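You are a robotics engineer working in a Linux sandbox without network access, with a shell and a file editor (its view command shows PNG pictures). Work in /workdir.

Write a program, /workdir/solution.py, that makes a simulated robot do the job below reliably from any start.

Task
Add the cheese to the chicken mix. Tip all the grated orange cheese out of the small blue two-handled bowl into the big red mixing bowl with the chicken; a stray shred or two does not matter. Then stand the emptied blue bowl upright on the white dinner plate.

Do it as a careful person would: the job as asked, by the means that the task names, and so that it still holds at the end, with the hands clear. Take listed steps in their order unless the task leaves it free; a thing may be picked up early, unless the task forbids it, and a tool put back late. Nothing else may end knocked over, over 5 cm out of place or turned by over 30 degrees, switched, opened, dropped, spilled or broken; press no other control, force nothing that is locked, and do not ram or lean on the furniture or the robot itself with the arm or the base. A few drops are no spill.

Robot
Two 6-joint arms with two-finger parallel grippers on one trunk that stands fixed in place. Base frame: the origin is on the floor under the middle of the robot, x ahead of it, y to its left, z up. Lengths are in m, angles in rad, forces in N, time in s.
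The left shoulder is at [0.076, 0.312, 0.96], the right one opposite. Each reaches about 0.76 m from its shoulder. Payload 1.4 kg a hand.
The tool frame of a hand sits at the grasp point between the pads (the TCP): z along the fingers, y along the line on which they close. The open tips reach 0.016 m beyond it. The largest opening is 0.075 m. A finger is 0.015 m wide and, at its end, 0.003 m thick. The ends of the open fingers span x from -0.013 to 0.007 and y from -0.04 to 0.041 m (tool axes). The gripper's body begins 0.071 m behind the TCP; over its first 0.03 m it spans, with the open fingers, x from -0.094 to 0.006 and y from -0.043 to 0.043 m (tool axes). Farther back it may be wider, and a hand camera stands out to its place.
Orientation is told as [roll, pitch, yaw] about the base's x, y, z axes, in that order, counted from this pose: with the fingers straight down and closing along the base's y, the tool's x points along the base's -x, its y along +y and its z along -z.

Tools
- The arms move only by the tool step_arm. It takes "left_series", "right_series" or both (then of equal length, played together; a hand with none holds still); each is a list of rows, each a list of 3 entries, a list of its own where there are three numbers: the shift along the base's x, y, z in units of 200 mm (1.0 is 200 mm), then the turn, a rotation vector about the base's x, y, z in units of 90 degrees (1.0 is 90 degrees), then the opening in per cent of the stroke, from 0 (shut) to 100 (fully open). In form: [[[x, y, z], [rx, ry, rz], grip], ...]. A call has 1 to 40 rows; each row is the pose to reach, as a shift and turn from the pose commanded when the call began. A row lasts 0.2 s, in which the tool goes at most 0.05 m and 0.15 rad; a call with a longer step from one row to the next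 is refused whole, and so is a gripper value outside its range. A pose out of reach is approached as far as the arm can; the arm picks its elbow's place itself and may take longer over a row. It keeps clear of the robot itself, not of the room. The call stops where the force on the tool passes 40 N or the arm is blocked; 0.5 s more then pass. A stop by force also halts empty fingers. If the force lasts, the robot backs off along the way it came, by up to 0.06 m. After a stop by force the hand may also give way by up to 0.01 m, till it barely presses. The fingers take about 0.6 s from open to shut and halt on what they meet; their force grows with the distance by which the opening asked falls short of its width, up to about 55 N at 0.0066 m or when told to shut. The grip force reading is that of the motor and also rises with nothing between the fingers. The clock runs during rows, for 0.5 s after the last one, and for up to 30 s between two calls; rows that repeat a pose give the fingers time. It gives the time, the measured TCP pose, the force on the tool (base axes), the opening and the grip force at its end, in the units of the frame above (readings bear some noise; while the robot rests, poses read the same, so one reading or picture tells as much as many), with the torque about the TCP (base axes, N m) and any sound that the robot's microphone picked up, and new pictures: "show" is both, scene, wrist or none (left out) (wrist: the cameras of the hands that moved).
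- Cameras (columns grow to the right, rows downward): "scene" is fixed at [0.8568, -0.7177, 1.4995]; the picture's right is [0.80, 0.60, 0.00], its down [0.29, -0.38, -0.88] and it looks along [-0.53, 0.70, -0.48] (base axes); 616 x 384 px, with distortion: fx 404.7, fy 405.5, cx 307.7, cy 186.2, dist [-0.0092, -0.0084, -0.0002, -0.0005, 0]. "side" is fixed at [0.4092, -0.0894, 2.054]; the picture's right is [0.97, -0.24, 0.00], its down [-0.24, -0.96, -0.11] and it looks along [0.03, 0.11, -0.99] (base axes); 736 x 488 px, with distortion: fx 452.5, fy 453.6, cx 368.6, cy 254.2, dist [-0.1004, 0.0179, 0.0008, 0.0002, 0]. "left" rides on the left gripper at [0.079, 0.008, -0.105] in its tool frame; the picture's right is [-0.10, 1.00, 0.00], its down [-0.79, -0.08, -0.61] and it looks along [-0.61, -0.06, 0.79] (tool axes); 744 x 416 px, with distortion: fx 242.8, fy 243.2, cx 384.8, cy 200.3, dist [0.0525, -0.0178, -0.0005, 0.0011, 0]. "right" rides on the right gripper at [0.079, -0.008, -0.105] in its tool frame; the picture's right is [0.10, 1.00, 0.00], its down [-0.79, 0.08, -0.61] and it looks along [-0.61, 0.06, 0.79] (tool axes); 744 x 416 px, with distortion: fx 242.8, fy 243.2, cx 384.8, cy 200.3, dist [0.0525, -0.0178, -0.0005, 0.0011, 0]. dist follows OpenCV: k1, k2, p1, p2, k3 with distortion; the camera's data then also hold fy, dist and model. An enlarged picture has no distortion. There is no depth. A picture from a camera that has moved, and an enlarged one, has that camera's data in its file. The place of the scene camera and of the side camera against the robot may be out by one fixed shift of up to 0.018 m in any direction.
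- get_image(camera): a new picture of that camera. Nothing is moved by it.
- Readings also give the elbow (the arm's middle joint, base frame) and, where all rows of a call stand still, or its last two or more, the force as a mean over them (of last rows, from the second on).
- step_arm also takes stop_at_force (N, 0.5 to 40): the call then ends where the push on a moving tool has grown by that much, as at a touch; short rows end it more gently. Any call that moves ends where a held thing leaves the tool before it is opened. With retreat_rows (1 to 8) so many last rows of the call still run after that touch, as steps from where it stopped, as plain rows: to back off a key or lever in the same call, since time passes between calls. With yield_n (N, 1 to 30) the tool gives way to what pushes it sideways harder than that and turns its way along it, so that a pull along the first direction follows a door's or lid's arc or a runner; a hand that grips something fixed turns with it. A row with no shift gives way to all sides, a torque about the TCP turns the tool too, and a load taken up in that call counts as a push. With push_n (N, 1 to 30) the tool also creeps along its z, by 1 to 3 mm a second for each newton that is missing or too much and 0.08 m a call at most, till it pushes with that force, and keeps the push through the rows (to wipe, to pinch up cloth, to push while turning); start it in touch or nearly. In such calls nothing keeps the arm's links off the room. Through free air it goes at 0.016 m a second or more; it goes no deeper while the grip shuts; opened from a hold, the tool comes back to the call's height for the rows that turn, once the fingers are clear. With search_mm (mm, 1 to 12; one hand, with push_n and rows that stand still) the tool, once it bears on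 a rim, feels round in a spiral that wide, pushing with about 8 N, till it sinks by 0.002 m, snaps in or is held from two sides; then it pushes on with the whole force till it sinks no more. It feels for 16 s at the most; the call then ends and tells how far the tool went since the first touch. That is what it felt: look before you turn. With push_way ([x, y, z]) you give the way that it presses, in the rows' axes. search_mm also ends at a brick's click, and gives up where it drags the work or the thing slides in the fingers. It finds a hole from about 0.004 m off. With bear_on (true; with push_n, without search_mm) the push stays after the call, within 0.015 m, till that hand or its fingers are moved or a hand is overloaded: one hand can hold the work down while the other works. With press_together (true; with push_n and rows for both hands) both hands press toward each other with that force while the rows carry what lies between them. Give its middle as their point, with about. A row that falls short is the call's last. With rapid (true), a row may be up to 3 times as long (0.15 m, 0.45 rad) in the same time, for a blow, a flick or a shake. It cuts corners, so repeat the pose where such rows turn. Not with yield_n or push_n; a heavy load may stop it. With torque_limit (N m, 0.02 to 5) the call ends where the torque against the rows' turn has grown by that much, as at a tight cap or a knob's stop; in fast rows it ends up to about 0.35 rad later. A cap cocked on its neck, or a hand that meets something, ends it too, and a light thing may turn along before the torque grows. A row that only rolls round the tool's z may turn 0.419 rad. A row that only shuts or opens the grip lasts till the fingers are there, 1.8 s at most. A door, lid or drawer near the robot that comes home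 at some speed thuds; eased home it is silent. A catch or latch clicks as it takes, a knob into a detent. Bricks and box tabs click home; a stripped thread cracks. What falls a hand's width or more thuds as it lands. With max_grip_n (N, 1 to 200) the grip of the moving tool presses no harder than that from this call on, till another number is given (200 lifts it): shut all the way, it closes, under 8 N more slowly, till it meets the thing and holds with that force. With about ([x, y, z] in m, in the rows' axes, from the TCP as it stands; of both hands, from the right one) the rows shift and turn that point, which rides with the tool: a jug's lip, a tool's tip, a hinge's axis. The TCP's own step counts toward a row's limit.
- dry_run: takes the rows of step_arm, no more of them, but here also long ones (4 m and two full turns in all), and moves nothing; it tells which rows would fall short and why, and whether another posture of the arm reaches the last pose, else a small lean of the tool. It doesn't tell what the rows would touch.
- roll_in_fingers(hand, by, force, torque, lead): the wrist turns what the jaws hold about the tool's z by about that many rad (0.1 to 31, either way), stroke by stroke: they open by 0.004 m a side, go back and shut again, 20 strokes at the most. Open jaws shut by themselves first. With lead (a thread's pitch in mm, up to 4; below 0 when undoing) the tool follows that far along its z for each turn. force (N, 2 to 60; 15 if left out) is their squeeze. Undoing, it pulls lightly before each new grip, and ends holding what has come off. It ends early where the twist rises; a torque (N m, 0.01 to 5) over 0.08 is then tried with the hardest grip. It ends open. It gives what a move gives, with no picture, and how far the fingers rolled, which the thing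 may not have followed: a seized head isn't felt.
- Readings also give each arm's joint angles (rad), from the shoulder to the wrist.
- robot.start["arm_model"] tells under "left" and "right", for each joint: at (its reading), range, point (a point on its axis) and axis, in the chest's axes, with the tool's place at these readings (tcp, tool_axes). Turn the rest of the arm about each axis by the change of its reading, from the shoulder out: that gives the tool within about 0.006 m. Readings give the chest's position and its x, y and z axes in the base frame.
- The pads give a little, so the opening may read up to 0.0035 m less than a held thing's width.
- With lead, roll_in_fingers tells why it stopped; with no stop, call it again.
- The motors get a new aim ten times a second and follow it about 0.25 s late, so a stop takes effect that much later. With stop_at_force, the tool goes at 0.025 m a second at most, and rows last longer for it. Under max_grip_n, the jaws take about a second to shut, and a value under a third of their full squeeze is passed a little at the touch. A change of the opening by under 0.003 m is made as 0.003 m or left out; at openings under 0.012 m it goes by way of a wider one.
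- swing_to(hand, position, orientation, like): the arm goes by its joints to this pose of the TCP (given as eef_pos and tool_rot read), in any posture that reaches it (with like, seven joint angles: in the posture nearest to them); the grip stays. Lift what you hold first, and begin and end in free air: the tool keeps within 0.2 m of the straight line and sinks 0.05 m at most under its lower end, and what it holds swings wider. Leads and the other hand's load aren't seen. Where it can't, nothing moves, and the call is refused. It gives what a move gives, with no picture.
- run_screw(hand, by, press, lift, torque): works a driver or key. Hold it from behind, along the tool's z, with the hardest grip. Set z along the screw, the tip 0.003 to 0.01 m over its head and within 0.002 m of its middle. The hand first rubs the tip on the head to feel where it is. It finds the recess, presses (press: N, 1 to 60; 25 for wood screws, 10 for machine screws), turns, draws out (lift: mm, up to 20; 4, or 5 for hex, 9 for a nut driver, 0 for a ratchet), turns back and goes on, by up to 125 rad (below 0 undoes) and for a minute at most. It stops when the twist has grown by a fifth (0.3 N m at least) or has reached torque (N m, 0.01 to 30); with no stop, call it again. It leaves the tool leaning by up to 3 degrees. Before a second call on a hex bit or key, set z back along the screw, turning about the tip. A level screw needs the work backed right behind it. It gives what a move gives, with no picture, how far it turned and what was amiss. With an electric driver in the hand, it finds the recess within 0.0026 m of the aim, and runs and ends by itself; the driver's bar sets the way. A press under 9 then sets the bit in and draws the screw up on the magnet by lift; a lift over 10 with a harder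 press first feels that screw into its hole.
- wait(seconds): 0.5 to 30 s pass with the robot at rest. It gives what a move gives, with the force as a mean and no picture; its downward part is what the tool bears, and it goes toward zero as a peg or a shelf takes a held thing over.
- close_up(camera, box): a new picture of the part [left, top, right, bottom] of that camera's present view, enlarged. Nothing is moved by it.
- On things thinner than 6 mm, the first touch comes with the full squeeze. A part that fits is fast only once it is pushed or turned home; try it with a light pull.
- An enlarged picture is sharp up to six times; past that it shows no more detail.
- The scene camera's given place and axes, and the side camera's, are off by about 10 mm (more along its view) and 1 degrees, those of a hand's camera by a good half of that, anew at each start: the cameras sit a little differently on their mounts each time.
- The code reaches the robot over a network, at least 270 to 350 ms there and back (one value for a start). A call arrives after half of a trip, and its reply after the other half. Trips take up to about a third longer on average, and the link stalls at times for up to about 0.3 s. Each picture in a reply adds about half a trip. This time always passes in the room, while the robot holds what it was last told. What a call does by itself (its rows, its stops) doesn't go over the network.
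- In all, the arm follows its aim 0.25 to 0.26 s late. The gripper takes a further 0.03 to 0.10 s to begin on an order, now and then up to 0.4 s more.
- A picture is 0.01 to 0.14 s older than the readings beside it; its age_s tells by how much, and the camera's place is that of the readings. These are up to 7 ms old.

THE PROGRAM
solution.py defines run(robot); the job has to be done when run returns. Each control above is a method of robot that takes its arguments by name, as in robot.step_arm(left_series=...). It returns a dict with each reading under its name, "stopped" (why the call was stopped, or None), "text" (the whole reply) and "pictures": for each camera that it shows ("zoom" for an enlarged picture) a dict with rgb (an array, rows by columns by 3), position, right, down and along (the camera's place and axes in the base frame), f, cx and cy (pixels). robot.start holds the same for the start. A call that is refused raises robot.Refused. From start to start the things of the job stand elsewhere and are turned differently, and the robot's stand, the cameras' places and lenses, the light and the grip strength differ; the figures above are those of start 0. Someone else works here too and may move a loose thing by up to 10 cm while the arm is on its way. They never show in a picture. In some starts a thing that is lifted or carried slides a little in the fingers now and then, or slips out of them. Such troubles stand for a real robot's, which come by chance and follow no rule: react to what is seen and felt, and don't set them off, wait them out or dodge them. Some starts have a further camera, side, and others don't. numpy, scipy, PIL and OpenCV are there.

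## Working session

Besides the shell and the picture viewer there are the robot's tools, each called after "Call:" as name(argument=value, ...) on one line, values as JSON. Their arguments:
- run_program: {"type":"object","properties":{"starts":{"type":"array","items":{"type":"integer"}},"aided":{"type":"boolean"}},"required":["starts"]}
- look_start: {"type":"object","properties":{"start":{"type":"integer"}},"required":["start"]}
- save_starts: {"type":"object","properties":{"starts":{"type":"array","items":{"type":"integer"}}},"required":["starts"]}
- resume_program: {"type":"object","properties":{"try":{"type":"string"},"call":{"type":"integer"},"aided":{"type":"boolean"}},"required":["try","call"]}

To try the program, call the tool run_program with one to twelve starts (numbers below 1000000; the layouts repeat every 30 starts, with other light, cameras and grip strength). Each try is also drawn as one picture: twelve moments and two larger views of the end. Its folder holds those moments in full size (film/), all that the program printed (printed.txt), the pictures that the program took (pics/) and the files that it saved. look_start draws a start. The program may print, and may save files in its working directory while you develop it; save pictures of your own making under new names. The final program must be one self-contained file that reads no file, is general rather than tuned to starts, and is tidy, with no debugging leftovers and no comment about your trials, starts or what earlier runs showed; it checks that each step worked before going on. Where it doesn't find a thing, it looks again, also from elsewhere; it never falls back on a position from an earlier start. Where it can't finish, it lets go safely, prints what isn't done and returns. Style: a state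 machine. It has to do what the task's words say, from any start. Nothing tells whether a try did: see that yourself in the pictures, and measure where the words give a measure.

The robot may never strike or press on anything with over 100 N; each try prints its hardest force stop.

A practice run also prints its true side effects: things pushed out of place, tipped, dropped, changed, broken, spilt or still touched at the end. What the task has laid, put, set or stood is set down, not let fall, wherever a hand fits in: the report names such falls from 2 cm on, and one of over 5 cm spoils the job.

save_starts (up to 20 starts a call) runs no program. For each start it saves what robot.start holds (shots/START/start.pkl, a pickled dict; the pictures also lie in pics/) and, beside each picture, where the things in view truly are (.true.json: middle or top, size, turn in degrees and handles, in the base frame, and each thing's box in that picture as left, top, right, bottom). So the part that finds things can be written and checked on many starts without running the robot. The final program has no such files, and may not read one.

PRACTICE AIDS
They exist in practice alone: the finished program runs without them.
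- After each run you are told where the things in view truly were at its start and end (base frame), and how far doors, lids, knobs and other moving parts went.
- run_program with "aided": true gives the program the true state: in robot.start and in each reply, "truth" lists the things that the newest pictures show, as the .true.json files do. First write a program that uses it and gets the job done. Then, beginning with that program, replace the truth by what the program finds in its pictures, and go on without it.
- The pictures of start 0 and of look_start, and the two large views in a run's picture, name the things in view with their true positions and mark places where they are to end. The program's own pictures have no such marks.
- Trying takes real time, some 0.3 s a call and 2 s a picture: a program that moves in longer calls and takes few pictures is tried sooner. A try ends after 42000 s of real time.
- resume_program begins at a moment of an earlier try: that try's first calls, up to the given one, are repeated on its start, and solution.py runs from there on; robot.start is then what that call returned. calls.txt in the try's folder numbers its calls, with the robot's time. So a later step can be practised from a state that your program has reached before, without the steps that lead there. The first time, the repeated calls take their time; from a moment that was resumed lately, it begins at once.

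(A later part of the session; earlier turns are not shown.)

```bash
cd /workdir && ls && cat mk.sh && wc -l dev/*.py && cat dev/core.py
```

```text
an1.py
an10.py
an11.py
an2.py
an3.py
an4.py
an5.py
an6.py
an7.py
an8.py
an9.py
bset.pkl
bset.py
btest.py
chk.py
dev
dev_017
dev_019
exp2.py
exp_head.py
fitk.py
gap.py
gap2.py
kin.py
lib.py
lst.py
meas.py
mk.sh
mont.py
pics
pres.pkl
pset.pkl
pset.py
ptest.py
runs
shots
solution.py
start0
t1.py
t10.py
t11.py
t12.py
t13.py
t14.py
t15.py
t16.py
t17.py
t18.py
t19.py
t2.py
t20.py
t21.py
t22.py
t23.py
t24.py
t25.py
t26.py
t27.py
t3.py
t4.py
t5.py
t6.py
t7.py
t8.py
t9.py
tips.py
tips2.py
view
vw.py
#!/bin/bash
cd /workdir
if [ "$1" = final ]; then cat dev/core.py dev/vision.py dev/task.py > solution.py; else cat dev/core.py dev/vision.py dev/task.py dev/harness.py > solution.py; fi
python -c "import ast;ast.parse(open('solution.py').read())" && wc -l solution.py
  219 dev/core.py
   73 dev/e1.py
   23 dev/e2.py
   33 dev/e3.py
   75 dev/harness.py
  598 dev/task.py
  329 dev/vision.py
 1350 total
import copy
from collections import Counter
from contextlib import suppress
from dataclasses import dataclass

import cv2
import numpy as np
from scipy.optimize import least_squares
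from scipy.spatial.transform import Rotation

rad = np.radians
UP = np.array([0.0, 0.0, 1.0])

# ---------------------------------------------------------------- geometry

FINGERS_DOWN = np.diag([-1.0, 1.0, -1.0])


def rot(vector):
    return cv2.Rodrigues(np.asarray(vector, float))[0]


def rotvec(matrix):
    return Rotation.from_matrix(matrix).as_rotvec()


def level(azimuth):
    return np.array([np.cos(azimuth), np.sin(azimuth), 0.0])


def unit(vector):
    return vector / np.linalg.norm(vector)


def wrap(angle, period=2 * np.pi):
    return (angle + period / 2) % period - period / 2


def tool_axes(heading, lean):
    """Fingers pointing down, then leant forward toward the heading."""
    return rot(UP * heading) @ rot([0, -lean, 0]) @ FINGERS_DOWN


# ---------------------------------------------------------------- arms

UPPER_ARM, FOREARM, WRIST_LINK, ELBOW_BEND = 0.264, 0.2523, 0.074, 0.24
SHOULDER_OFFSET = 0.02
TCP_FROM_WRIST = np.array([0.0441, 0.0, 0.1662])
FINGER = np.array([[0.006, 0, 0.016], [0.006, 0.003, 0.016], [0.006, 0, -0.071], [-0.01, 0.032, -0.04], [-0.02, 0.04, -0.071]])
JOINT_LOW = np.array([-2.55, -1.51, 0.36, -1.51, 0.06, -2.03])
JOINT_HIGH = np.array([2.99, 2.03, 3.02, 1.52, 3.08, 2.03])
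STIFFNESS = np.array([80.0, 80.0, 80.0, 10.0, 10.0, 10.0])
MOST_ROWS = 40


class Upset(Exception):
    """A step did not go as it should."""


class Arm:
    """One arm. `goal` is the posture it should have; `aim` is the pose last
    commanded, which leads the goal by as much as the soft joints sag."""

    def __init__(self, robot, side):
        self.robot, self.side = robot, side
        self.sign = 1 if side == "right" else -1
        self.base = np.array([0.06, -0.3 * self.sign, 0.96])
        self.reply = robot.start
        self.aim = self.pose
        self.goal = self.joints
        self.trim = np.zeros(6)
        self.grip = 100
        self.load, self.load_at = 0.0, np.zeros(3)
        self.camera_shift = np.zeros(3)
        self.held = None

    @property
    def pose(self):
        turn = Rotation.from_euler("xyz", self.reply[self.side + "_tool_rot"])
        return np.array(self.reply[self.side + "_eef_pos"]), turn.as_matrix() @ FINGERS_DOWN

    @property
    def joints(self):
        return self.solve(*self.pose)

    @property
    def opening(self):
        return self.reply[self.side + "_opening"]

    @property
    def holding(self):
        return self.held is not None and self.opening > 0.0012

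    def chain(self, q):
        """TCP, tool axes, and a point on and the direction of each joint's axis."""
        s = self.sign
        plane = rot(UP * s * q[0])
        pitches = q[1], q[1] + q[2] - ELBOW_BEND, q[1] + q[2] + q[3]
        points = [self.base, self.base + plane[:, 0] * SHOULDER_OFFSET]
        for length, pitch in zip((UPPER_ARM, FOREARM, WRIST_LINK), pitches):
            points.append(points[-1] + length * (plane[:, 0] * np.sin(pitch) + UP * np.cos(pitch)))
        wrist = plane @ rot([0, pitches[2], 0])
        axes = wrist @ rot([s * (q[4] - np.pi / 2), 0, 0]) @ rot(UP * s * q[5])
        turns = [s * UP, plane[:, 1], plane[:, 1], plane[:, 1], s * wrist[:, 0], s * axes[:, 2]]
        return points[-1] + axes @ TCP_FROM_WRIST, axes, np.array(points + points[-1:]), np.array(turns)

    def place(self, q):
        return self.chain(q)[:2]

    def solve(self, position, axes):
        """Joint angles for a pose; for one too far away, those of the stretched arm."""
        s = self.sign
        wrist = position - axes @ TCP_FROM_WRIST - self.base
        azimuth = np.arctan2(wrist[1], wrist[0])
        local = rot(-UP * azimuth) @ axes
        z = local[:, 2]
        pitch = (np.arctan2(z[0], z[2]) + 1.5) % (2 * np.pi) - 1.5
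        out = np.hypot(wrist[0], wrist[1]) - SHOULDER_OFFSET - WRIST_LINK * np.sin(pitch)
        up = wrist[2] - WRIST_LINK * np.cos(pitch)
        bend = np.arccos(np.clip((out**2 + up**2 - UPPER_ARM**2 - FOREARM**2) / (2 * UPPER_ARM * FOREARM), -1, 0.995))
        shoulder = np.arctan2(out, up) - np.arctan2(FOREARM * np.sin(bend), UPPER_ARM + FOREARM * np.cos(bend))
        elbow = bend + ELBOW_BEND
        x = np.array([np.cos(pitch), 0, -np.sin(pitch)])
        roll = np.arctan2(local[:, 0] @ np.cross(z, x), local[:, 0] @ x)
        return np.array([s * azimuth, shoulder, elbow, pitch - shoulder - elbow,
                         np.pi / 2 - s * np.arcsin(z[1]), s * roll])

    def sag(self, q):
        """How far each joint gives per newton of load."""
        position, axes, points, turns = self.chain(q)
        levers = np.cross(position + axes @ self.load_at - points, -UP)
        return np.sum(levers * turns, axis=1) / STIFFNESS

    def slack(self, q):
        """Room to the nearest joint limit, for the posture and for its command."""
        both = np.array([q, q - self.load * self.sag(q)])
        return min((both - JOINT_LOW).min(), (JOINT_HIGH - both).min())

    def felt_load(self):
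        q = self.joints
        sag, weight = self.sag(q), np.array([0, 1, 1, 0.5, 0.5, 0.5])
        return float((weight * sag) @ (q - self.solve(*self.aim)) / ((weight * sag) @ sag))

    def follow(self, path, load=None, keep_trim=False, **options):
        """Pass through the postures, one a row, allowing for `load`: a new value or one for each posture."""
        shares = np.minimum(np.arange(1, len(path) + 1) / min(len(path), 8), 1)
        loads = self.load if load is None else load
        loads = loads if np.ndim(loads) else self.load + shares * (loads - self.load)
        aims, last, pace = [], self.solve(*self.aim), 3 if options.get("rapid") else 1
        for q, share, load in zip(path, shares, loads):
            lead = self.trim * (1 if keep_trim else 1 - share) - load * self.sag(q)
            command = np.clip(q + lead, JOINT_LOW, JOINT_HIGH)
            (a, a_axes), (b, b_axes) = self.place(last), self.place(command)
            rows = 1 + int(max(np.linalg.norm(b - a) / 0.047, np.linalg.norm(rotvec(b_axes @ a_axes.T)) / 0.14) / pace)
            aims += [self.place(last + (command - last) * (k + 1) / rows) for k in range(rows)]
            last = command
        self.load = loads[-1]
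        while aims:
            batch, aims = aims[:MOST_ROWS], aims[MOST_ROWS:]
            rows = [[list((p - self.aim[0]) / 0.2), list(rotvec(axes @ self.aim[1].T) / (np.pi / 2)), self.grip]
                    for p, axes in batch]
            self.reply = self.robot.step_arm(**{self.side + "_series": rows}, **options)
            trouble = self.reply["stopped"] or next((key for key in self.reply if "out of reach" in key), None)
            if trouble:
                self.regain()
                raise Upset(trouble)
            self.aim = batch[-1]
        self.goal = path[-1]
        self.trim = self.trim * keep_trim

    def regain(self):
        """A stop leaves the command unknown: give a new one that keeps the arm where it is."""
        self.load *= self.holding
        self.goal, self.trim = self.joints, np.zeros(6)
        command = np.clip(self.goal - self.load * self.sag(self.goal), JOINT_LOW, JOINT_HIGH)
        self.aim = position, axes = self.place(command)
        self.reply = self.robot.swing_to(hand=self.side, position=list(position), like=list(np.insert(command, 2, 0)),
                                         orientation=list(Rotation.from_matrix(axes @ FINGERS_DOWN).as_euler("xyz")))

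    def line(self, *poses, step=0.03, turn=0.08):
        """Postures along straight lines from the goal through the poses."""
        path, (a, a_axes) = [], self.place(self.goal)
        for b, b_axes in poses:
            b, swing = np.asarray(b, float), rotvec(b_axes @ a_axes.T)
            rows = 1 + int(max(np.linalg.norm(b - a) / step, np.linalg.norm(swing) / turn))
            path += [self.solve(a + (b - a) * k / rows, rot(swing * k / rows) @ a_axes) for k in range(1, rows + 1)]
            a, a_axes = b, b_axes
        return path

    def move(self, *poses, step=0.03, turn=0.08, **options):
        path = self.line(*poses, step=step, turn=turn)
        self.follow(path + path[-1:], **options)

    def stay(self, rows=1, **options):
        self.follow([self.goal] * rows, keep_trim=True, **options)

    def set_grip(self, grip):
        self.grip = grip
        self.stay(4)

    def look(self):
        self.stay(show="wrist")
        view = View(self.reply["pictures"][self.side], self.pose[1] @ self.camera_shift)
        if self.held is None:
            self.hide_fingers(view)
        return view

    def hide_fingers(self, view):
        position, axes = self.pose
        for side in (-1, 1):
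            view.hide(position + (FINGER + [0, self.opening / 2, 0]) * [1, side, 1] @ axes.T)

    def settle(self, within=0.002):
        """Take up what friction leaves between the arm and its goal."""
        for _ in range(3):
            if np.linalg.norm(self.pose[0] - self.place(self.goal)[0]) < within:
                return
            self.trim = self.trim + np.clip(0.8 * (self.goal - self.joints), -0.04, 0.04)
            self.stay(2)
```

```bash
cd /workdir && cat dev/vision.py
```

```text
# ---------------------------------------------------------------- vision

COUNTER_Z = 0.91
CIRCLE = np.array([level(a) for a in np.linspace(0, 2 * np.pi, 72, endpoint=False)])
BEARINGS = np.array([level(a)[:2] for a in np.linspace(0, 2 * np.pi, 120, endpoint=False)])


@dataclass
class Shape:
    """A round vessel: rings of (radius, depth under the rim), its mouth's radius, its colour."""
    rings: tuple
    mouth: float
    colour: str

    @property
    def height(self):
        return self.rings[-1][1]


CHEESE_BOWL = Shape(((0.059, 0.0), (0.0565, 0.070), (0.0545, 0.072)), 0.0553, "blue")
MIXING_BOWL = Shape(((0.132, 0.0), (0.1365, 0.004), (0.103, 0.06), (0.093, 0.08), (0.072, 0.1), (0.045, 0.112)), 0.0, "red")
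PLATE = Shape(((0.134, 0.0), (0.134, 0.003), (0.07, 0.025)), 0.0, "white")


def upright_on(axis):
    """The least turn that takes the vertical to the axis."""
    normal = np.cross(UP, axis)
    return rot(normal * np.arctan2(np.linalg.norm(normal), axis[2]) / (np.linalg.norm(normal) + 1e-12))


class View:
    """An undistorted picture with its camera, and its colours against the room's grey."""

    def __init__(self, picture, shift=0.0):
        self.lens = np.array([[picture["f"], 0, picture["cx"]],
                              [0, picture.get("fy", picture["f"]), picture["cy"]], [0, 0, 1]])
        self.position = np.array(picture["position"]) + shift
        self.axes = np.array([picture["right"], picture["down"], picture["along"]])
        rgb = np.asarray(picture["rgb"], np.float32) + 8
        rgb = cv2.undistort(rgb, self.lens, np.array(picture.get("dist", [0.0] * 5)))
        self.valid = cv2.erode(np.uint8(rgb.min(axis=2) >= 7.9), np.ones((9, 9)), borderValue=0) > 0
        logs = np.log(cv2.GaussianBlur(np.maximum(rgb, 8), (0, 0), 0.9))
        light = logs.mean(axis=2)
        self.glare = cv2.erode(np.uint8(light > np.log(243)), np.ones((5, 5)))
        red, blue = logs[..., 0] - logs[..., 1], logs[..., 2] - logs[..., 1]
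        grey = self.valid & (light > np.percentile(light, 40)) & (light < np.log(245)) & (np.hypot(red, blue) < 0.3)
        if not grey.any():
            grey = self.valid
        self.light, red, blue = (c - np.median(c[grey]) for c in (light, red, blue))
        self.warmth = red - blue
        self.tint = {"blue": np.clip(blue - red, 0, 0.35) * (blue < 0.5),
                     "red": np.clip(red / 3, 0, 0.35) * (blue > -0.2),
                     "orange": np.clip(-blue / 3, 0, 0.35) * (red > 0.05),
                     "white": np.zeros_like(light)}

    def within(self, origin, axes):
        """The same view, told in another frame."""
        view = copy.copy(self)
        view.position, view.axes = (self.position - origin) @ axes, self.axes @ axes
        return view

    def hide(self, points):
        """Leave out what the convex body with these corners covers."""
        self.valid = self.valid & (cv2.dilate(np.uint8(self.hull(points)), np.ones((7, 7))) == 0)

    def mask(self, colour):
        mask = np.uint8((self.tint[colour] > 0.17) & self.valid)
        return cv2.morphologyEx(cv2.morphologyEx(mask, cv2.MORPH_CLOSE, np.ones((3, 3))), cv2.MORPH_OPEN, np.ones((2, 2)))

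    def project(self, points):
        seen = (np.asarray(points) - self.position) @ self.axes.T @ self.lens.T
        return seen[..., :2] / np.maximum(seen[..., 2:], 0.01)

    def ray(self, pixel):
        return unit(self.axes.T @ np.linalg.solve(self.lens, [pixel[0], pixel[1], 1.0]))

    def hull(self, points):
        """Mask of the convex body with these corners."""
        mask = np.zeros(self.valid.shape, np.uint8)
        corners = np.clip(self.project(points), -5000, 5000).astype(np.float32)
        cv2.fillConvexPoly(mask, np.round(cv2.convexHull(corners)).astype(np.int32), 1)
        return (mask > 0) & self.valid

    def sample(self, image, pixels):
        return cv2.remap(np.float32(image), np.float32(pixels), None, cv2.INTER_LINEAR)

    def slope(self, image, lines, normals):
        """The image's slope along each line of pixels, and across it."""
        dx, dy = (self.sample(cv2.Sobel(np.float32(image), -1, *d) / 8 * self.valid, lines) for d in ((1, 0), (0, 1)))
        return dx * normals[:, :1] + dy * normals[:, 1:], np.abs(dy * normals[:, :1] - dx * normals[:, 1:])


def camera_shift(arm, replies):
    """Where the hand's camera really sits against its open fingertips, in tool axes; None if unclear."""
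    tips = np.array([[0.006, side * (arm.opening / 2 + 0.002), 0.016] for side in (-1, 1)])
    position, axes = arm.pose
    views = [View(reply["pictures"][arm.side]) for reply in replies]
    view, light = views[-1], np.minimum(np.max([each.light for each in views], axis=0), -0.2)
    expected = view.project(position + tips @ axes.T)
    across = unit(expected[1] - expected[0])
    found = []
    for side, pixel in zip((-1, 1), expected):
        wedge = np.array([[-2, 0], [-5, 16], [-5, 28], [21, 28], [2, 0]]) @ [side * across, [-across[1], across[0]]]
        finger = np.zeros((81, 81), np.uint8)
        cv2.fillPoly(finger, [np.round(wedge + 40).astype(np.int32)], 1)
        around = cv2.dilate(finger, np.ones((7, 7))) - finger
        finger[62:] = around[62:] = 0
        kernel = np.float32(around / around.sum() - finger / finger.sum())
        corner = np.round(pixel).astype(int) - 32
        match = cv2.filter2D(light, -1, kernel)[corner[1]:corner[1] + 65, corner[0]:corner[0] + 65]
        found.append(corner + cv2.minMaxLoc(match)[3])
    fit = least_squares(lambda shift: (view.project(position + (tips - shift) @ axes.T) - found).ravel(), np.zeros(3))
    return fit.x if np.abs(fit.fun).max() < 4 and np.linalg.norm(fit.x) < 0.03 else None


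@dataclass
class Body:
    """A vessel's place: its rim's middle and its axis. `support` is the share of its edges seen there."""
    shape: Shape
    centre: np.ndarray
    axis: np.ndarray
    support: float = 0.0

    def ring(self, radius, depth=0.0):
        return self.centre + radius * CIRCLE @ upright_on(self.axis).T - depth * self.axis

    def points(self):
        return np.vstack([self.ring(*ring) for ring in self.shape.rings])

    def moved(self, change):
        """Shifted by the first three numbers and tilted by the last two."""
        return Body(self.shape, self.centre + change[:3], unit(upright_on(self.axis) @ [change[3], change[4], 1.0]))

    def handles(self, azimuth):
        """The corners of the cheese bowl's two handles, if they point along this azimuth."""
        box = np.array([[x, y, z] for x in (0.059, 0.076) for y in (-0.016, 0.016) for z in (-0.009, -0.019)])
        return [self.centre + box @ (upright_on(self.axis) @ rot(UP * a)).T for a in (azimuth, azimuth + np.pi)]

    def levelled(self, pivot):
        """The place on the counter, once the hand's error of tilt about the pivot is taken
        out. The axis stays as seen: it tells that hand which way is up."""
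        arm, rim = self.centre - pivot, COUNTER_Z + self.shape.height
        rows = np.array([[0, 1, 0.0], [-1, 0, 0], [arm[1], -arm[0], 0], [1, 0, 0], [0, 1, 0]])
        misses = np.array([-self.axis[0], -self.axis[1], rim - self.centre[2], 0, 0])
        weights = 1 / np.array([0.03, 0.03, 0.012, 0.06, 0.06])
        turn = np.linalg.lstsq(rows * weights[:, None], misses * weights, rcond=None)[0]
        return Body(self.shape, pivot + rot(turn) @ arm, self.axis, self.support)

    def around(self, view, pixels, doubt):
        """The body moved till its outline runs through most of these pixels."""
        def misfit(change, scale):
            reach = (view.project(self.moved(change).points()) @ BEARINGS.T).max(axis=0)
            gaps = (some @ BEARINGS.T - reach).max(axis=1)
            gaps = np.sign(gaps) * scale * np.sqrt(np.log1p((gaps / scale) ** 2))
            return np.concatenate([gaps * np.sqrt(8 / len(some)), change / doubt])

        some, change = pixels[::1 + len(pixels) // 200], np.zeros(5)
        for scale in (12, 5):
            change = least_squares(misfit, change, args=(scale,), x_scale=doubt, max_nfev=15).x
        return self.moved(change)

    def edges(self, view):
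        """Points on the outline and the mouth, their outward normals in the picture, and which is which."""
        loops = [(self.points(), 1)]
        if self.shape.mouth and (view.position - self.centre) @ self.axis > 0.004:
            loops.append((self.ring(self.shape.mouth), -1))
        points, normals, kinds = [], [], []
        for loop, kind in loops:
            pixels = np.float32(np.clip(view.project(loop), -3000, 3000))
            order = cv2.convexHull(pixels, returnPoints=False)[:, 0]
            sides = pixels[np.roll(order, -1)] - pixels[order]
            lengths = np.linalg.norm(sides, axis=1) + 1e-6
            steps = np.linspace(0, lengths.sum(), int(max(lengths.sum() / 5, 60)), endpoint=False)
            side = np.searchsorted(np.cumsum(lengths), steps, side="right")
            share = 1 - (np.cumsum(lengths)[side] - steps) / lengths[side]
            points.append(loop[order][side] + share[:, None] * (loop[np.roll(order, -1)] - loop[order])[side])
            normals.append(sides[side, ::-1] * [1, -1] / lengths[side, None])
            kinds.append(np.full(len(side), kind))
        return np.vstack(points), np.vstack(normals), np.concatenate(kinds)

    def snapped(self, view, doubt, reaches=(16, 6, 3)):
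        """The body moved onto the picture's edges; `doubt` tells how far off it may be."""
        body, change, dice = self, np.zeros(5), np.random.default_rng(0)
        for reach in reaches:
            points, normals, kinds = body.edges(view)
            pixels = view.project(points)
            seen = np.flatnonzero(view.sample(view.valid, pixels[:, None])[:, 0] > 0.99)
            if len(seen) < 25:
                return Body(self.shape, self.centre, self.axis)
            seen = seen[::1 + len(seen) // 300]
            points, normals, kinds, pixels = points[seen], normals[seen], kinds[seen, None], pixels[seen]
            offsets = np.arange(-reach - 2, reach + 2.1, 0.5)
            lines = pixels[:, None] + offsets[:, None] * normals[:, None]
            light, light_across = view.slope(view.light, lines, normals)
            tint, tint_across = view.slope(view.tint[self.shape.colour], lines, normals)
            contrast = -light if self.shape is PLATE else np.where(kinds > 0, np.abs(light), light)
            strength = np.maximum(contrast - light_across, 0) + np.maximum(-kinds * tint - tint_across, 0)
            peak = (strength >= np.roll(strength, 1, axis=1)) & (strength > np.roll(strength, -1, axis=1))
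            peak[:, [0, -1]] = False
            weights = peak * strength**2 / (strength**2 + 0.015**2)
            best = np.argsort(-weights, axis=1)[:, :5]
            gaps, weights = offsets[best], np.take_along_axis(weights, best, axis=1)

            plane = upright_on(body.axis)
            ways = [np.eye(3)[k] for k in range(3)]
            ways += [np.cross(np.cross(body.axis, plane[:, k]), points - body.centre) for k in range(2)]
            gain = np.array([np.sum((view.project(points + 1e-4 * way) - pixels) * normals, axis=1) / 1e-4 for way in ways]).T
            worth, firm = 40 / len(points), np.diag(doubt**-2.0)
            spread = np.linalg.inv(gain.T @ gain / len(points) * 12 / reach**2 + firm)
            steps = dice.multivariate_normal(np.zeros(5), spread, 60 if reach > 3 else 2)
            steps[0] = 0
            for width in (max(reach / 4, 1.0), max(reach / 6, 1.0), max(reach / 8, 1.0), 1.2, 1.0, 1.0, 1.0):
                match = weights * np.exp(-0.5 * ((gaps - (steps @ gain.T)[..., None]) / (1.3 * width)) ** 2)
                gap, match = gaps[np.arange(len(gaps)), match.argmax(axis=2)], match.max(axis=2)
                pull = match * worth / width**2
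                steps = np.linalg.solve(np.einsum("sn,ni,nj->sij", pull, gain, gain) + firm,
                                        ((pull * gap) @ gain - firm @ change)[..., None])[..., 0]
            winner = np.argmax(1.7 * worth * match.sum(axis=1) - 0.5 * np.sum(((change + steps) / doubt) ** 2, axis=1))
            body, change = body.moved(steps[winner]), change + steps[winner]
            body.support = float(np.maximum(match[winner], 0.7 * view.sample(view.glare, pixels[:, None])[:, 0]).mean())
        return body


def doubts(shift, tilt):
    return np.array([shift] * 3 + [tilt] * 2)


def blobs(view, mask):
    """For each patch of the mask: its middle, its area and its outline within the picture."""
    inside = cv2.erode(np.uint8(view.valid), np.ones((5, 5))) > 0
    for outline in cv2.findContours(mask, cv2.RETR_EXTERNAL, cv2.CHAIN_APPROX_NONE)[0]:
        moments = cv2.moments(cv2.convexHull(outline))
        pixels = outline[:, 0]
        pixels = pixels[inside[pixels[:, 1], pixels[:, 0]]]
        if cv2.contourArea(outline) > 200 and len(pixels) > 30:
            yield np.array([moments["m10"], moments["m01"]]) / moments["m00"], moments["m00"], np.float64(pixels)


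def standing(view, shape):
    """Vessels of this shape and colour that stand on the counter."""
    found = []
    for middle, area, pixels in blobs(view, view.mask(shape.colour)):
        ray = view.ray(middle)
        if ray[2] > -0.15:
            continue
        centre = view.position + ray * (COUNTER_Z + 0.6 * shape.height - view.position[2]) / ray[2]
        guess = Body(shape, centre + 0.4 * shape.height * UP, UP)
        if 0.3 < area / max(view.hull(guess.points()).sum(), 1) < 2.2:
            found.append(guess.around(view, pixels, doubts(0.04, 0.04)).snapped(view, doubts(0.02, 0.05), (10, 4, 3)))
    return found


def near(view, guess, doubt):
    """The vessel that covers most of the guess's outline, or None."""
    inside = view.hull(guess.points())
    count, labels = cv2.connectedComponents(view.mask(guess.shape.colour))
    shares = np.bincount(labels[inside], minlength=count)
    shares[0] = 0
    if shares.max() < 0.15 * max(inside.sum(), 500):
        return None
    patches = [pixels for _, _, pixels in blobs(view, np.uint8(shares > 0.1 * shares.max())[labels])]
    if not patches:
        return None
    fits = [body.snapped(view, doubt) for body in (guess, guess.around(view, np.vstack(patches), doubt * [1, 1, 1, 0.4, 0.4]))]
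    return max(fits, key=lambda body: body.support)


def plates(view, pivot, pitch):
    """Plates on the counter, which may seem pitched so far about the pivot: rings
    of edges in a top view, white within."""
    cell, turn = 0.004, rot(unit(view.axes[0] * [1, 1, 0]) * pitch)
    grid = np.stack(np.meshgrid(np.arange(0.2, 0.95, cell), np.arange(-0.3, 0.75, cell), [COUNTER_Z + PLATE.height]), axis=-1)
    grid = pivot + (grid[:, :, 0] - pivot) @ turn.T
    pixels = view.project(grid)
    seen = cv2.erode(view.sample(view.valid, pixels), np.ones((5, 5))) > 0.99
    light = cv2.GaussianBlur(view.sample(view.light, pixels), (0, 0), 0.7)
    edge = (cv2.Sobel(light, -1, 1, 0) + 1j * cv2.Sobel(light, -1, 0, 1)) / 8
    edge = seen * edge / np.hypot(np.abs(edge), 0.015)
    white = np.float32(seen & (light > -0.35) & (view.sample(sum(view.tint.values()), pixels) < 0.2))
    span = np.arange(-42, 43) * cell
    offset = span + 1j * span[:, None]
    disc = np.float32(np.abs(offset) < 0.11)
    whiteness = cv2.filter2D(white, -1, disc) / (cv2.filter2D(np.float32(seen), -1, disc) + 0.1 * disc.sum())
    votes = []
    for radius in np.arange(0.118, 0.155, 0.008):
        ring = -np.exp(-0.5 * ((np.abs(offset) - radius) / 0.005) ** 2 + 1j * np.angle(offset))
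        ring /= np.abs(ring).sum()
        votes.append(sum(cv2.filter2D(np.float32(part(edge)), -1, np.float32(part(ring))) for part in (np.real, np.imag)))
    votes, found = np.max(votes, axis=0) * (whiteness > 0.5), []
    for _ in range(3):
        best = grid[np.unravel_index(votes.argmax(), votes.shape)]
        if votes.max() > 0.08:
            found.append(Body(PLATE, best, turn @ UP).snapped(view, doubts(0.025, 0.04)))
        votes[np.linalg.norm(grid - best, axis=2) < 0.08] = 0
    return [plate for plate in found if plain_brim(view, plate)]


def plain_brim(view, plate):
    """Whether a fair part of the plate's brim is in view, and evenly white."""
    brim = view.project(np.array([plate.ring(0.122, 0.002), plate.ring(0.108, 0.005)]))
    seen = view.sample(view.valid, brim) > 0.99
    light, tint = (view.sample(image, brim)[seen] for image in (view.light, sum(view.tint.values())))
    return seen.mean() > 0.5 and np.mean((tint > 0.2) | (light < np.percentile(light, 75) - 0.3)) < 0.15


HANDLE_AZIMUTHS = rad(np.arange(0, 180, 5))


def handle_votes(view, bowl):
    """For each azimuth: how blue the picture is where the handles would stand out."""
    free = cv2.dilate(np.uint8(view.hull(bowl.points())), np.ones((3, 3))) == 0
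    blueness = (np.minimum(view.tint["blue"], 0.26) - 0.13) * free
    scale = np.sum((bowl.centre - view.position) ** 2)
    return np.array([scale * sum(blueness[view.hull(box)].sum() for box in bowl.handles(a)) for a in HANDLE_AZIMUTHS])


def sighting(view, shape, pivot):
    """The best vessel of this shape that stands upright within the arms' range, or None."""
    if shape is PLATE:
        found = [plate for pitch in rad([0, -5, 5]) for plate in plates(view, pivot, pitch)]
    else:
        found = standing(view, shape)
    found = [body for body in found
             if body.support > (0.8 if shape is PLATE else 0.45) and body.axis[2] > 0.96
             and abs(body.centre[2] - COUNTER_Z - shape.height) < 0.02 + 0.13 * np.linalg.norm(body.centre - pivot)
             and 0.25 < body.centre[0] < 0.88 and abs(body.centre[1]) < 0.7]
    return max(found, key=lambda body: body.support, default=None)
```

```bash
cd /workdir && sed -n 1,330p dev/task.py
```

```text
# ---------------------------------------------------------------- the bowl in a hand

WALL_RADIUS = 0.0565
PINCH_DEPTH, LEAST_DEPTH = 0.03, 0.014
LEAN, LOOKING_LEAN, RESTING_LEAN, TAKING_LEAN, LEAST_LEAN = rad([45, 35, 38, 48, 22])
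FULL_WEIGHT, EMPTY_WEIGHT = 6.3, 4.2
RIM_OVER_PLATE = 0.056
CLEAR_Z, CARRY_Z = 1.115, 1.15
SLANT = 0.6
HAND_CORNERS = np.array([[x, y, z] for x in (-0.094, 0.1) for y in (-0.05, 0.05) for z in (-0.071, -0.14)]
                        + [[-0.044, y, z] for y in (-0.05, 0.05) for z in (-0.18, -0.25)])


@dataclass
class Hold:
    """The bowl against a hand that has its right wall: the rim's middle and the
    bowl's frame (ahead, left, axis), both in tool axes."""
    centre: np.ndarray
    frame: np.ndarray

    @property
    def depth(self):
        return self.centre @ self.frame[:, 2]

    @property
    def lean(self):
        return np.arctan2(-self.frame[0, 2], -self.frame[2, 2])

    @property
    def firm(self):
        return self.depth > LEAST_DEPTH and self.lean > LEAST_LEAN

    def pose(self, centre, frame):
        """The tool pose that gives the bowl this place."""
        axes = frame @ self.frame.T
        return centre - axes @ self.centre, axes

    def bowl(self, position, axes):
        return Body(CHEESE_BOWL, position + axes @ self.centre, axes @ self.frame[:, 2])


def pinch(lean, depth, back=0.0):
    """The hold with the TCP this far under the rim. Over the rim it lies on a slant
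    behind its place on the wall, and by `back` farther."""
    frame = tool_axes(0, lean).T
    return Hold(frame @ [back + SLANT * max(-depth, 0) - 0.008, WALL_RADIUS, depth], frame)


def frame_of(axis, heading):
    return upright_on(axis) @ rot(UP * heading)


def apart(a, b):
    return np.linalg.norm((a.centre - b.centre)[:2])


def azimuth_of(arm, point):
    return np.arctan2(*(point - arm.base)[1::-1])


def take_hold(arm, hold):
    arm.held, arm.load_at = hold, hold.centre - 0.04 * hold.frame[:, 2]


def carry(arm, *places, **options):
    """Move the held bowl through these places, each a rim's middle and a frame."""
    arm.move(*(arm.held.pose(*place) for place in places), **{"step": 0.02, "turn": 0.06, **options})


def inspect_hold(arm):
    """See that the bowl is still in the fingers, and where it sits now. Gives the view past it."""
    view = arm.look()
    if not arm.holding:
        raise Upset("the bowl is no longer in the fingers")
    (position, axes), hold = arm.pose, arm.held
    guess = Body(CHEESE_BOWL, hold.centre @ hold.frame, UP)
    seen = near(view.within(position, axes @ hold.frame), guess, np.array([0.01, 0.002, 0.01, 0.12, 0.025]))
    if seen is not None and seen.support > 0.4:
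        take_hold(arm, Hold(hold.frame @ seen.centre, hold.frame @ upright_on(seen.axis)))
    view.hide(arm.held.bowl(position, axes).points())
    arm.hide_fingers(view)
    return view


def ease(arm, poses, mixing):
    """How well these poses suit the joints and how clear of the mixing bowl the first one is; 0 if they won't do."""
    slack = min(arm.slack(arm.solve(*pose)) for pose in poses)
    corners = poses[0][0] + HAND_CORNERS @ poses[0][1].T - mixing.centre
    room = np.maximum(np.hypot(*corners[:, :2].T) - MIXING_BOWL.rings[1][0], corners[:, 2]).min()
    return 3 * min(slack, 0.3) + 15 * min(room, 0.06) if slack > 0 and room > 0.01 else 0


def easiest_grip(arm, centre, mixing, handles):
    """The heading and lean for taking a bowl that stands here with its handles along this azimuth."""
    choices = []
    for turn in rad(np.arange(-55, 56, 5)):
        heading = azimuth_of(arm, centre) + turn
        gap = abs(wrap(heading - np.pi / 2 - handles, np.pi))
        for lean in rad([38, 45, 52, 57]):
            poses = [pinch(lean, depth).pose(centre, frame_of(UP, heading)) for depth in (PINCH_DEPTH, -0.005, -0.045)]
            merit = ease(arm, poses, mixing)
            if merit and gap > rad(40):
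                choices.append((merit + 2 * min(gap, rad(65)) - 0.3 * abs(turn) - 12 * (lean - LEAN) ** 2, heading, lean))
    if not choices:
        raise Upset("the blue bowl is out of reach")
    return max(choices)[1:]


def stand_on(arm, plate, mixing):
    """The held bowl's place on the plate: in the middle or, where the arm does not
    reach that, a little short of it and leaning back."""
    azimuth, turns = azimuth_of(arm, plate.centre), rad(np.arange(-40, 41, 5))
    for strain in np.linspace(0, 1, 6):
        centre = plate.centre + RIM_OVER_PLATE * plate.axis - 0.035 * strain * level(azimuth)
        frames = [frame_of(plate.axis, azimuth + turn) @ rot([0, -rad(10) * strain, 0]) for turn in turns]
        merits = np.array([ease(arm, [arm.held.pose(centre + 0.015 * UP, frame)], mixing) for frame in frames])
        if merits.any():
            break
    return centre, frames[np.argmax(merits - 0.15 * np.abs(turns))]


def above(arm, centre, height):
    """The point at this height on the way down. Far out the way slants, so as to need no more reach than its end."""
    slant = np.interp(np.linalg.norm(centre - arm.base), (0.4, 0.52), (0, SLANT))
    return centre + height * UP - slant * (height - 0.015) * level(azimuth_of(arm, centre))


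def steepened(arm, frame, share=1.0):
    """The bowl's frame, nodded forward so that the fingers are steep: the wrist gives less that way."""
    return frame @ rot([0, share * max(arm.held.lean - RESTING_LEAN, 0), 0])


def rise(arm, **options):
    """Lift the held bowl over the other things. Gives the place that it came from."""
    position, axes = arm.place(arm.goal)
    centre, frame = position + axes @ arm.held.centre, axes @ arm.held.frame
    if centre[2] < CLEAR_Z - 0.03:
        carry(arm, (centre + 0.03 * UP, frame), (above(arm, centre, CLEAR_Z - centre[2]), steepened(arm, frame)),
              step=0.006, **options)
    return centre, frame


def sight_bowl(arm, guess, shift, tilt):
    """The bowl as this hand's camera sees it now, which must be about where it was."""
    seen = near(arm.look(), guess, doubts(shift, tilt))
    if seen is None or seen.support < 0.35 or np.linalg.norm(seen.centre - guess.centre) > 3 * shift:
        raise Upset("the bowl is not where it was")
    return seen


def grasp(arm, bowl, heading, lean):
    """Close in on the bowl's wall from above, looking at each stage, and pinch it."""
    def go(depth, **options):
        arm.move(pinch(lean, depth).pose(bowl.centre, frame), **options)

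    frame = frame_of(bowl.axis, heading)
    arm.grip = 50
    go(-0.045, step=0.02)
    for stage in (-0.04, -0.003):
        for _ in range(3):
            go(stage, step=0.008, keep_trim=True)
            arm.settle()
            before, bowl = bowl, sight_bowl(arm, bowl, 0.012, 0.04)
            if abs((bowl.centre - before.centre) @ frame[:, 1]) < 0.005:
                break
            if stage > -0.02:
                go(-0.03, step=0.008, keep_trim=True)
        else:
            raise Upset("the fingers do not come to lie about the wall")
    arm.set_grip(20)
    go(PINCH_DEPTH, step=0.005, keep_trim=True)
    arm.settle(0.005)
    with suppress(Upset):
        arm.set_grip(0)
    take_hold(arm, pinch(lean, PINCH_DEPTH))
    inspect_hold(arm)
    if arm.opening > 0.016 or arm.held.depth < PINCH_DEPTH / 2:
        arm.held = None
        raise Upset("the fingers have not got the wall well")


def let_go(arm):
    """Open the fingers part way and draw them back along their length."""
    arm.held = None
    arm.set_grip(45)
    position, axes = arm.pose
    arm.move((position - 0.075 * axes[:, 2], axes), step=0.008, load=0.0)


def set_down(arm, centre, frame):
    """Lower the held bowl to this place till the support bears it, and let go."""
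    carry(arm, (above(arm, centre, 0.025), frame), step=0.012)
    arm.settle(0.003)
    for under in (0.004, 0.014, 0.024, 0.034):
        carry(arm, (centre - under * UP, frame), step=0.004, keep_trim=True)
        arm.stay(5, load=0.0)
        if arm.felt_load() < 1.5:
            return let_go(arm)
    raise Upset("nothing bears the bowl")


# ---------------------------------------------------------------- pouring

# Tilt; how far the lip lies behind the bowl's left side; the hand's heading against
# the arm's azimuth (all in degrees); the lip's height.
POUR = np.array([[0, 55, -25, CARRY_Z], [35, 55, -20, 1.135], [50, 55, -12, 1.12], [65, 50, 0, 1.1],
                 [80, 35, 15, 1.085], [95, 15, 45, 1.08], [110, 0, 72, 1.08], [120, -5, 85, 1.085],
                 [130, -10, 92, 1.09], [140, -15, 100, 1.095]])
RIGHTING = (122, 108, 96, 84, 70, 53, 38, 23, 10)
THROW, SHAKE = 0.02, 0.035
MOST_SHORTFALL = 0.1


def tilted(heading, behind, tilt):
    """The frame of a bowl tilted toward its left side or so much behind it, and the way to its lip."""
    lip = level(rad(90 + behind))
    frame = rot(UP * heading) @ rot(np.cross(UP, lip) * rad(tilt))
    return frame, frame @ lip


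def pour_posture(arm, mixing, tilt):
    """The posture that pours at this tilt as near the mixing bowl's middle as the arm
    reaches, and by how much it falls short."""
    behind, heading, height = (np.interp(tilt, POUR[:, 0], column) for column in POUR.T[1:])
    azimuth = azimuth_of(arm, mixing.centre)
    frame, lip = tilted(azimuth + rad(heading), behind, tilt)
    centre = np.append((mixing.centre - THROW * frame[:, 2])[:2], height) - WALL_RADIUS * lip
    frame = steepened(arm, frame, max(1 - tilt / 55, 0))
    for short in np.arange(0, 0.4, 0.005):
        posture = arm.solve(*arm.held.pose(centre - short * level(azimuth), frame))
        if posture[2] > 0.6:
            break
    return posture, short


def righting(arm, mixing, tilt):
    """Postures that turn the bowl back from this tilt."""
    return [pour_posture(arm, mixing, min(each, tilt))[0] for each in RIGHTING]


def tip_out(arm, mixing, pouring_rows):
    """Tilt the bowl about its lip as far as the wrist goes, shake it along its axis and right
    it again. It is one call, because the wrist gives too far to be let rest on the way."""
    steepest = max((tilt for tilt in range(110, 139, 2) if arm.slack(pour_posture(arm, mixing, tilt)[0]) > 0), default=110)
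    tilts = np.interp(np.arange(1, 6 + pouring_rows), (0, 1, 5, 5 + pouring_rows), (0, 7, 55, steepest))
    path = [pour_posture(arm, mixing, tilt)[0] for tilt in tilts]
    position, axes = arm.place(path[-1])
    way = SHAKE * unit(axes @ arm.held.frame[:, 2] * [1, 1, 0])
    path += [arm.solve(position + (-1) ** row * way, axes) for row in range(MOST_ROWS - len(path) - len(RIGHTING))]
    path += righting(arm, mixing, steepest)
    loads = np.interp(tilts, (90, 120), (arm.load, EMPTY_WEIGHT))
    arm.follow(path, load=np.append(loads, [EMPTY_WEIGHT] * (len(path) - len(loads))), rapid=True)


def cheese_in(watcher, bowl):
    """How much cheese the watcher's camera sees in the bowl's mouth, in square metres; None if unclear."""
    view = watcher.look()
    seen = near(view, bowl, doubts(0.025, 0.08))
    if seen is None:
        return None
    pixels = view.project(seen.points())
    box = np.clip(np.concatenate([pixels.min(axis=0) - 30, pixels.max(axis=0) + 30]), 0, view.valid.shape[::-1] * 2)
    view = View(watcher.robot.close_up(camera=watcher.side, box=[int(edge) for edge in box])["pictures"]["zoom"],
                watcher.pose[1] @ watcher.camera_shift)
    seen = near(view, seen, doubts(0.01, 0.08))
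    if seen is None or seen.support < 0.3:
        return None
    pixel = np.linalg.norm(seen.centre - view.position) / view.lens[0, 0]
    return ((view.warmth > 0.3) & view.hull(seen.ring(0.053))).sum() * pixel**2


# ---------------------------------------------------------------- the job

LOOKOUT_HEADINGS = rad([0, 20, -20])
LOOKOUT_REACH = 0.23
SHOWING = np.array([0.47, -0.06, 1.15]), tilted(rad(30), 20, 76)[0]
WATCHING = [(np.array([0.29, y, 1.235]), tool_axes(rad(heading), rad(53))) for y, heading in ((0.086, -40), (0.14, -48))]
MEETING = np.array([0.27, 0.0, 1.12])
MEETING_AXIS = rot([0, rad(-25), 0]) @ UP
SHRED = 1.2e-4  # how large one looks in the glossy bowl, in square metres
LET_STAY = (0, 0.25 * SHRED, 1.25 * SHRED, np.inf)  # after so many tips
OFF_PLATE, OFF_UPRIGHT = 0.045, rad(8)
MOST_VISITS, MOST_PLACINGS = 10, 3


def lookout(arm, heading=0.0, reach=LOOKOUT_REACH):
    """A pose that is clear of all things and from which the hand's camera overlooks the counter."""
    lean = np.interp(reach, (0.3, 0.42), rad([29, 40]))
    return arm.base + reach * level(heading) + 0.16 * UP, tool_axes(heading, lean)


def to_lookout(arm, *where, **options):
    pose = lookout(arm, *where)
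    if np.linalg.norm(arm.place(arm.goal)[0] - pose[0]) > 0.001:
        arm.move(pose, **options)


def stands_on(bowl, plate, view):
    """Whether the bowl is upright and near the plate's middle."""
    half = CHEESE_BOWL.height / 2
    ray = bowl.centre - half * bowl.axis - view.position
    target = plate.centre + (RIM_OVER_PLATE - half) * plate.axis - view.position
    offset = np.linalg.norm(ray * (target @ plate.axis) / (ray @ plate.axis) - target)
    return offset < OFF_PLATE and bowl.axis @ plate.axis > np.cos(OFF_UPRIGHT)


class Job:
    """The state machine. Each state is a method that returns the next state's name."""

    def __init__(self, robot):
        self.robot = robot
        self.right, self.left = self.arms = Arm(robot, "right"), Arm(robot, "left")
        self.bowl = self.mixing = self.plate = self.handles = None
        self.mark = None  # the mixing bowl as the left hand last saw it
        self.stand = None  # where the hand that has the bowl can put it down
        self.tips = self.inspected_tips = self.plate_looks = self.placings = 0
        self.left_over, self.placed = np.inf, False

    def run(self):
        state, visits = "prepare", Counter()
        while state != "end":
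            visits[state] += 1
            if state != "carry_on" and visits[state] > MOST_VISITS:
                state = "give_up"
            try:
                state = getattr(self, state)()
            except (Upset, self.robot.Refused) as trouble:
                print(f"{state}: {trouble}")
```

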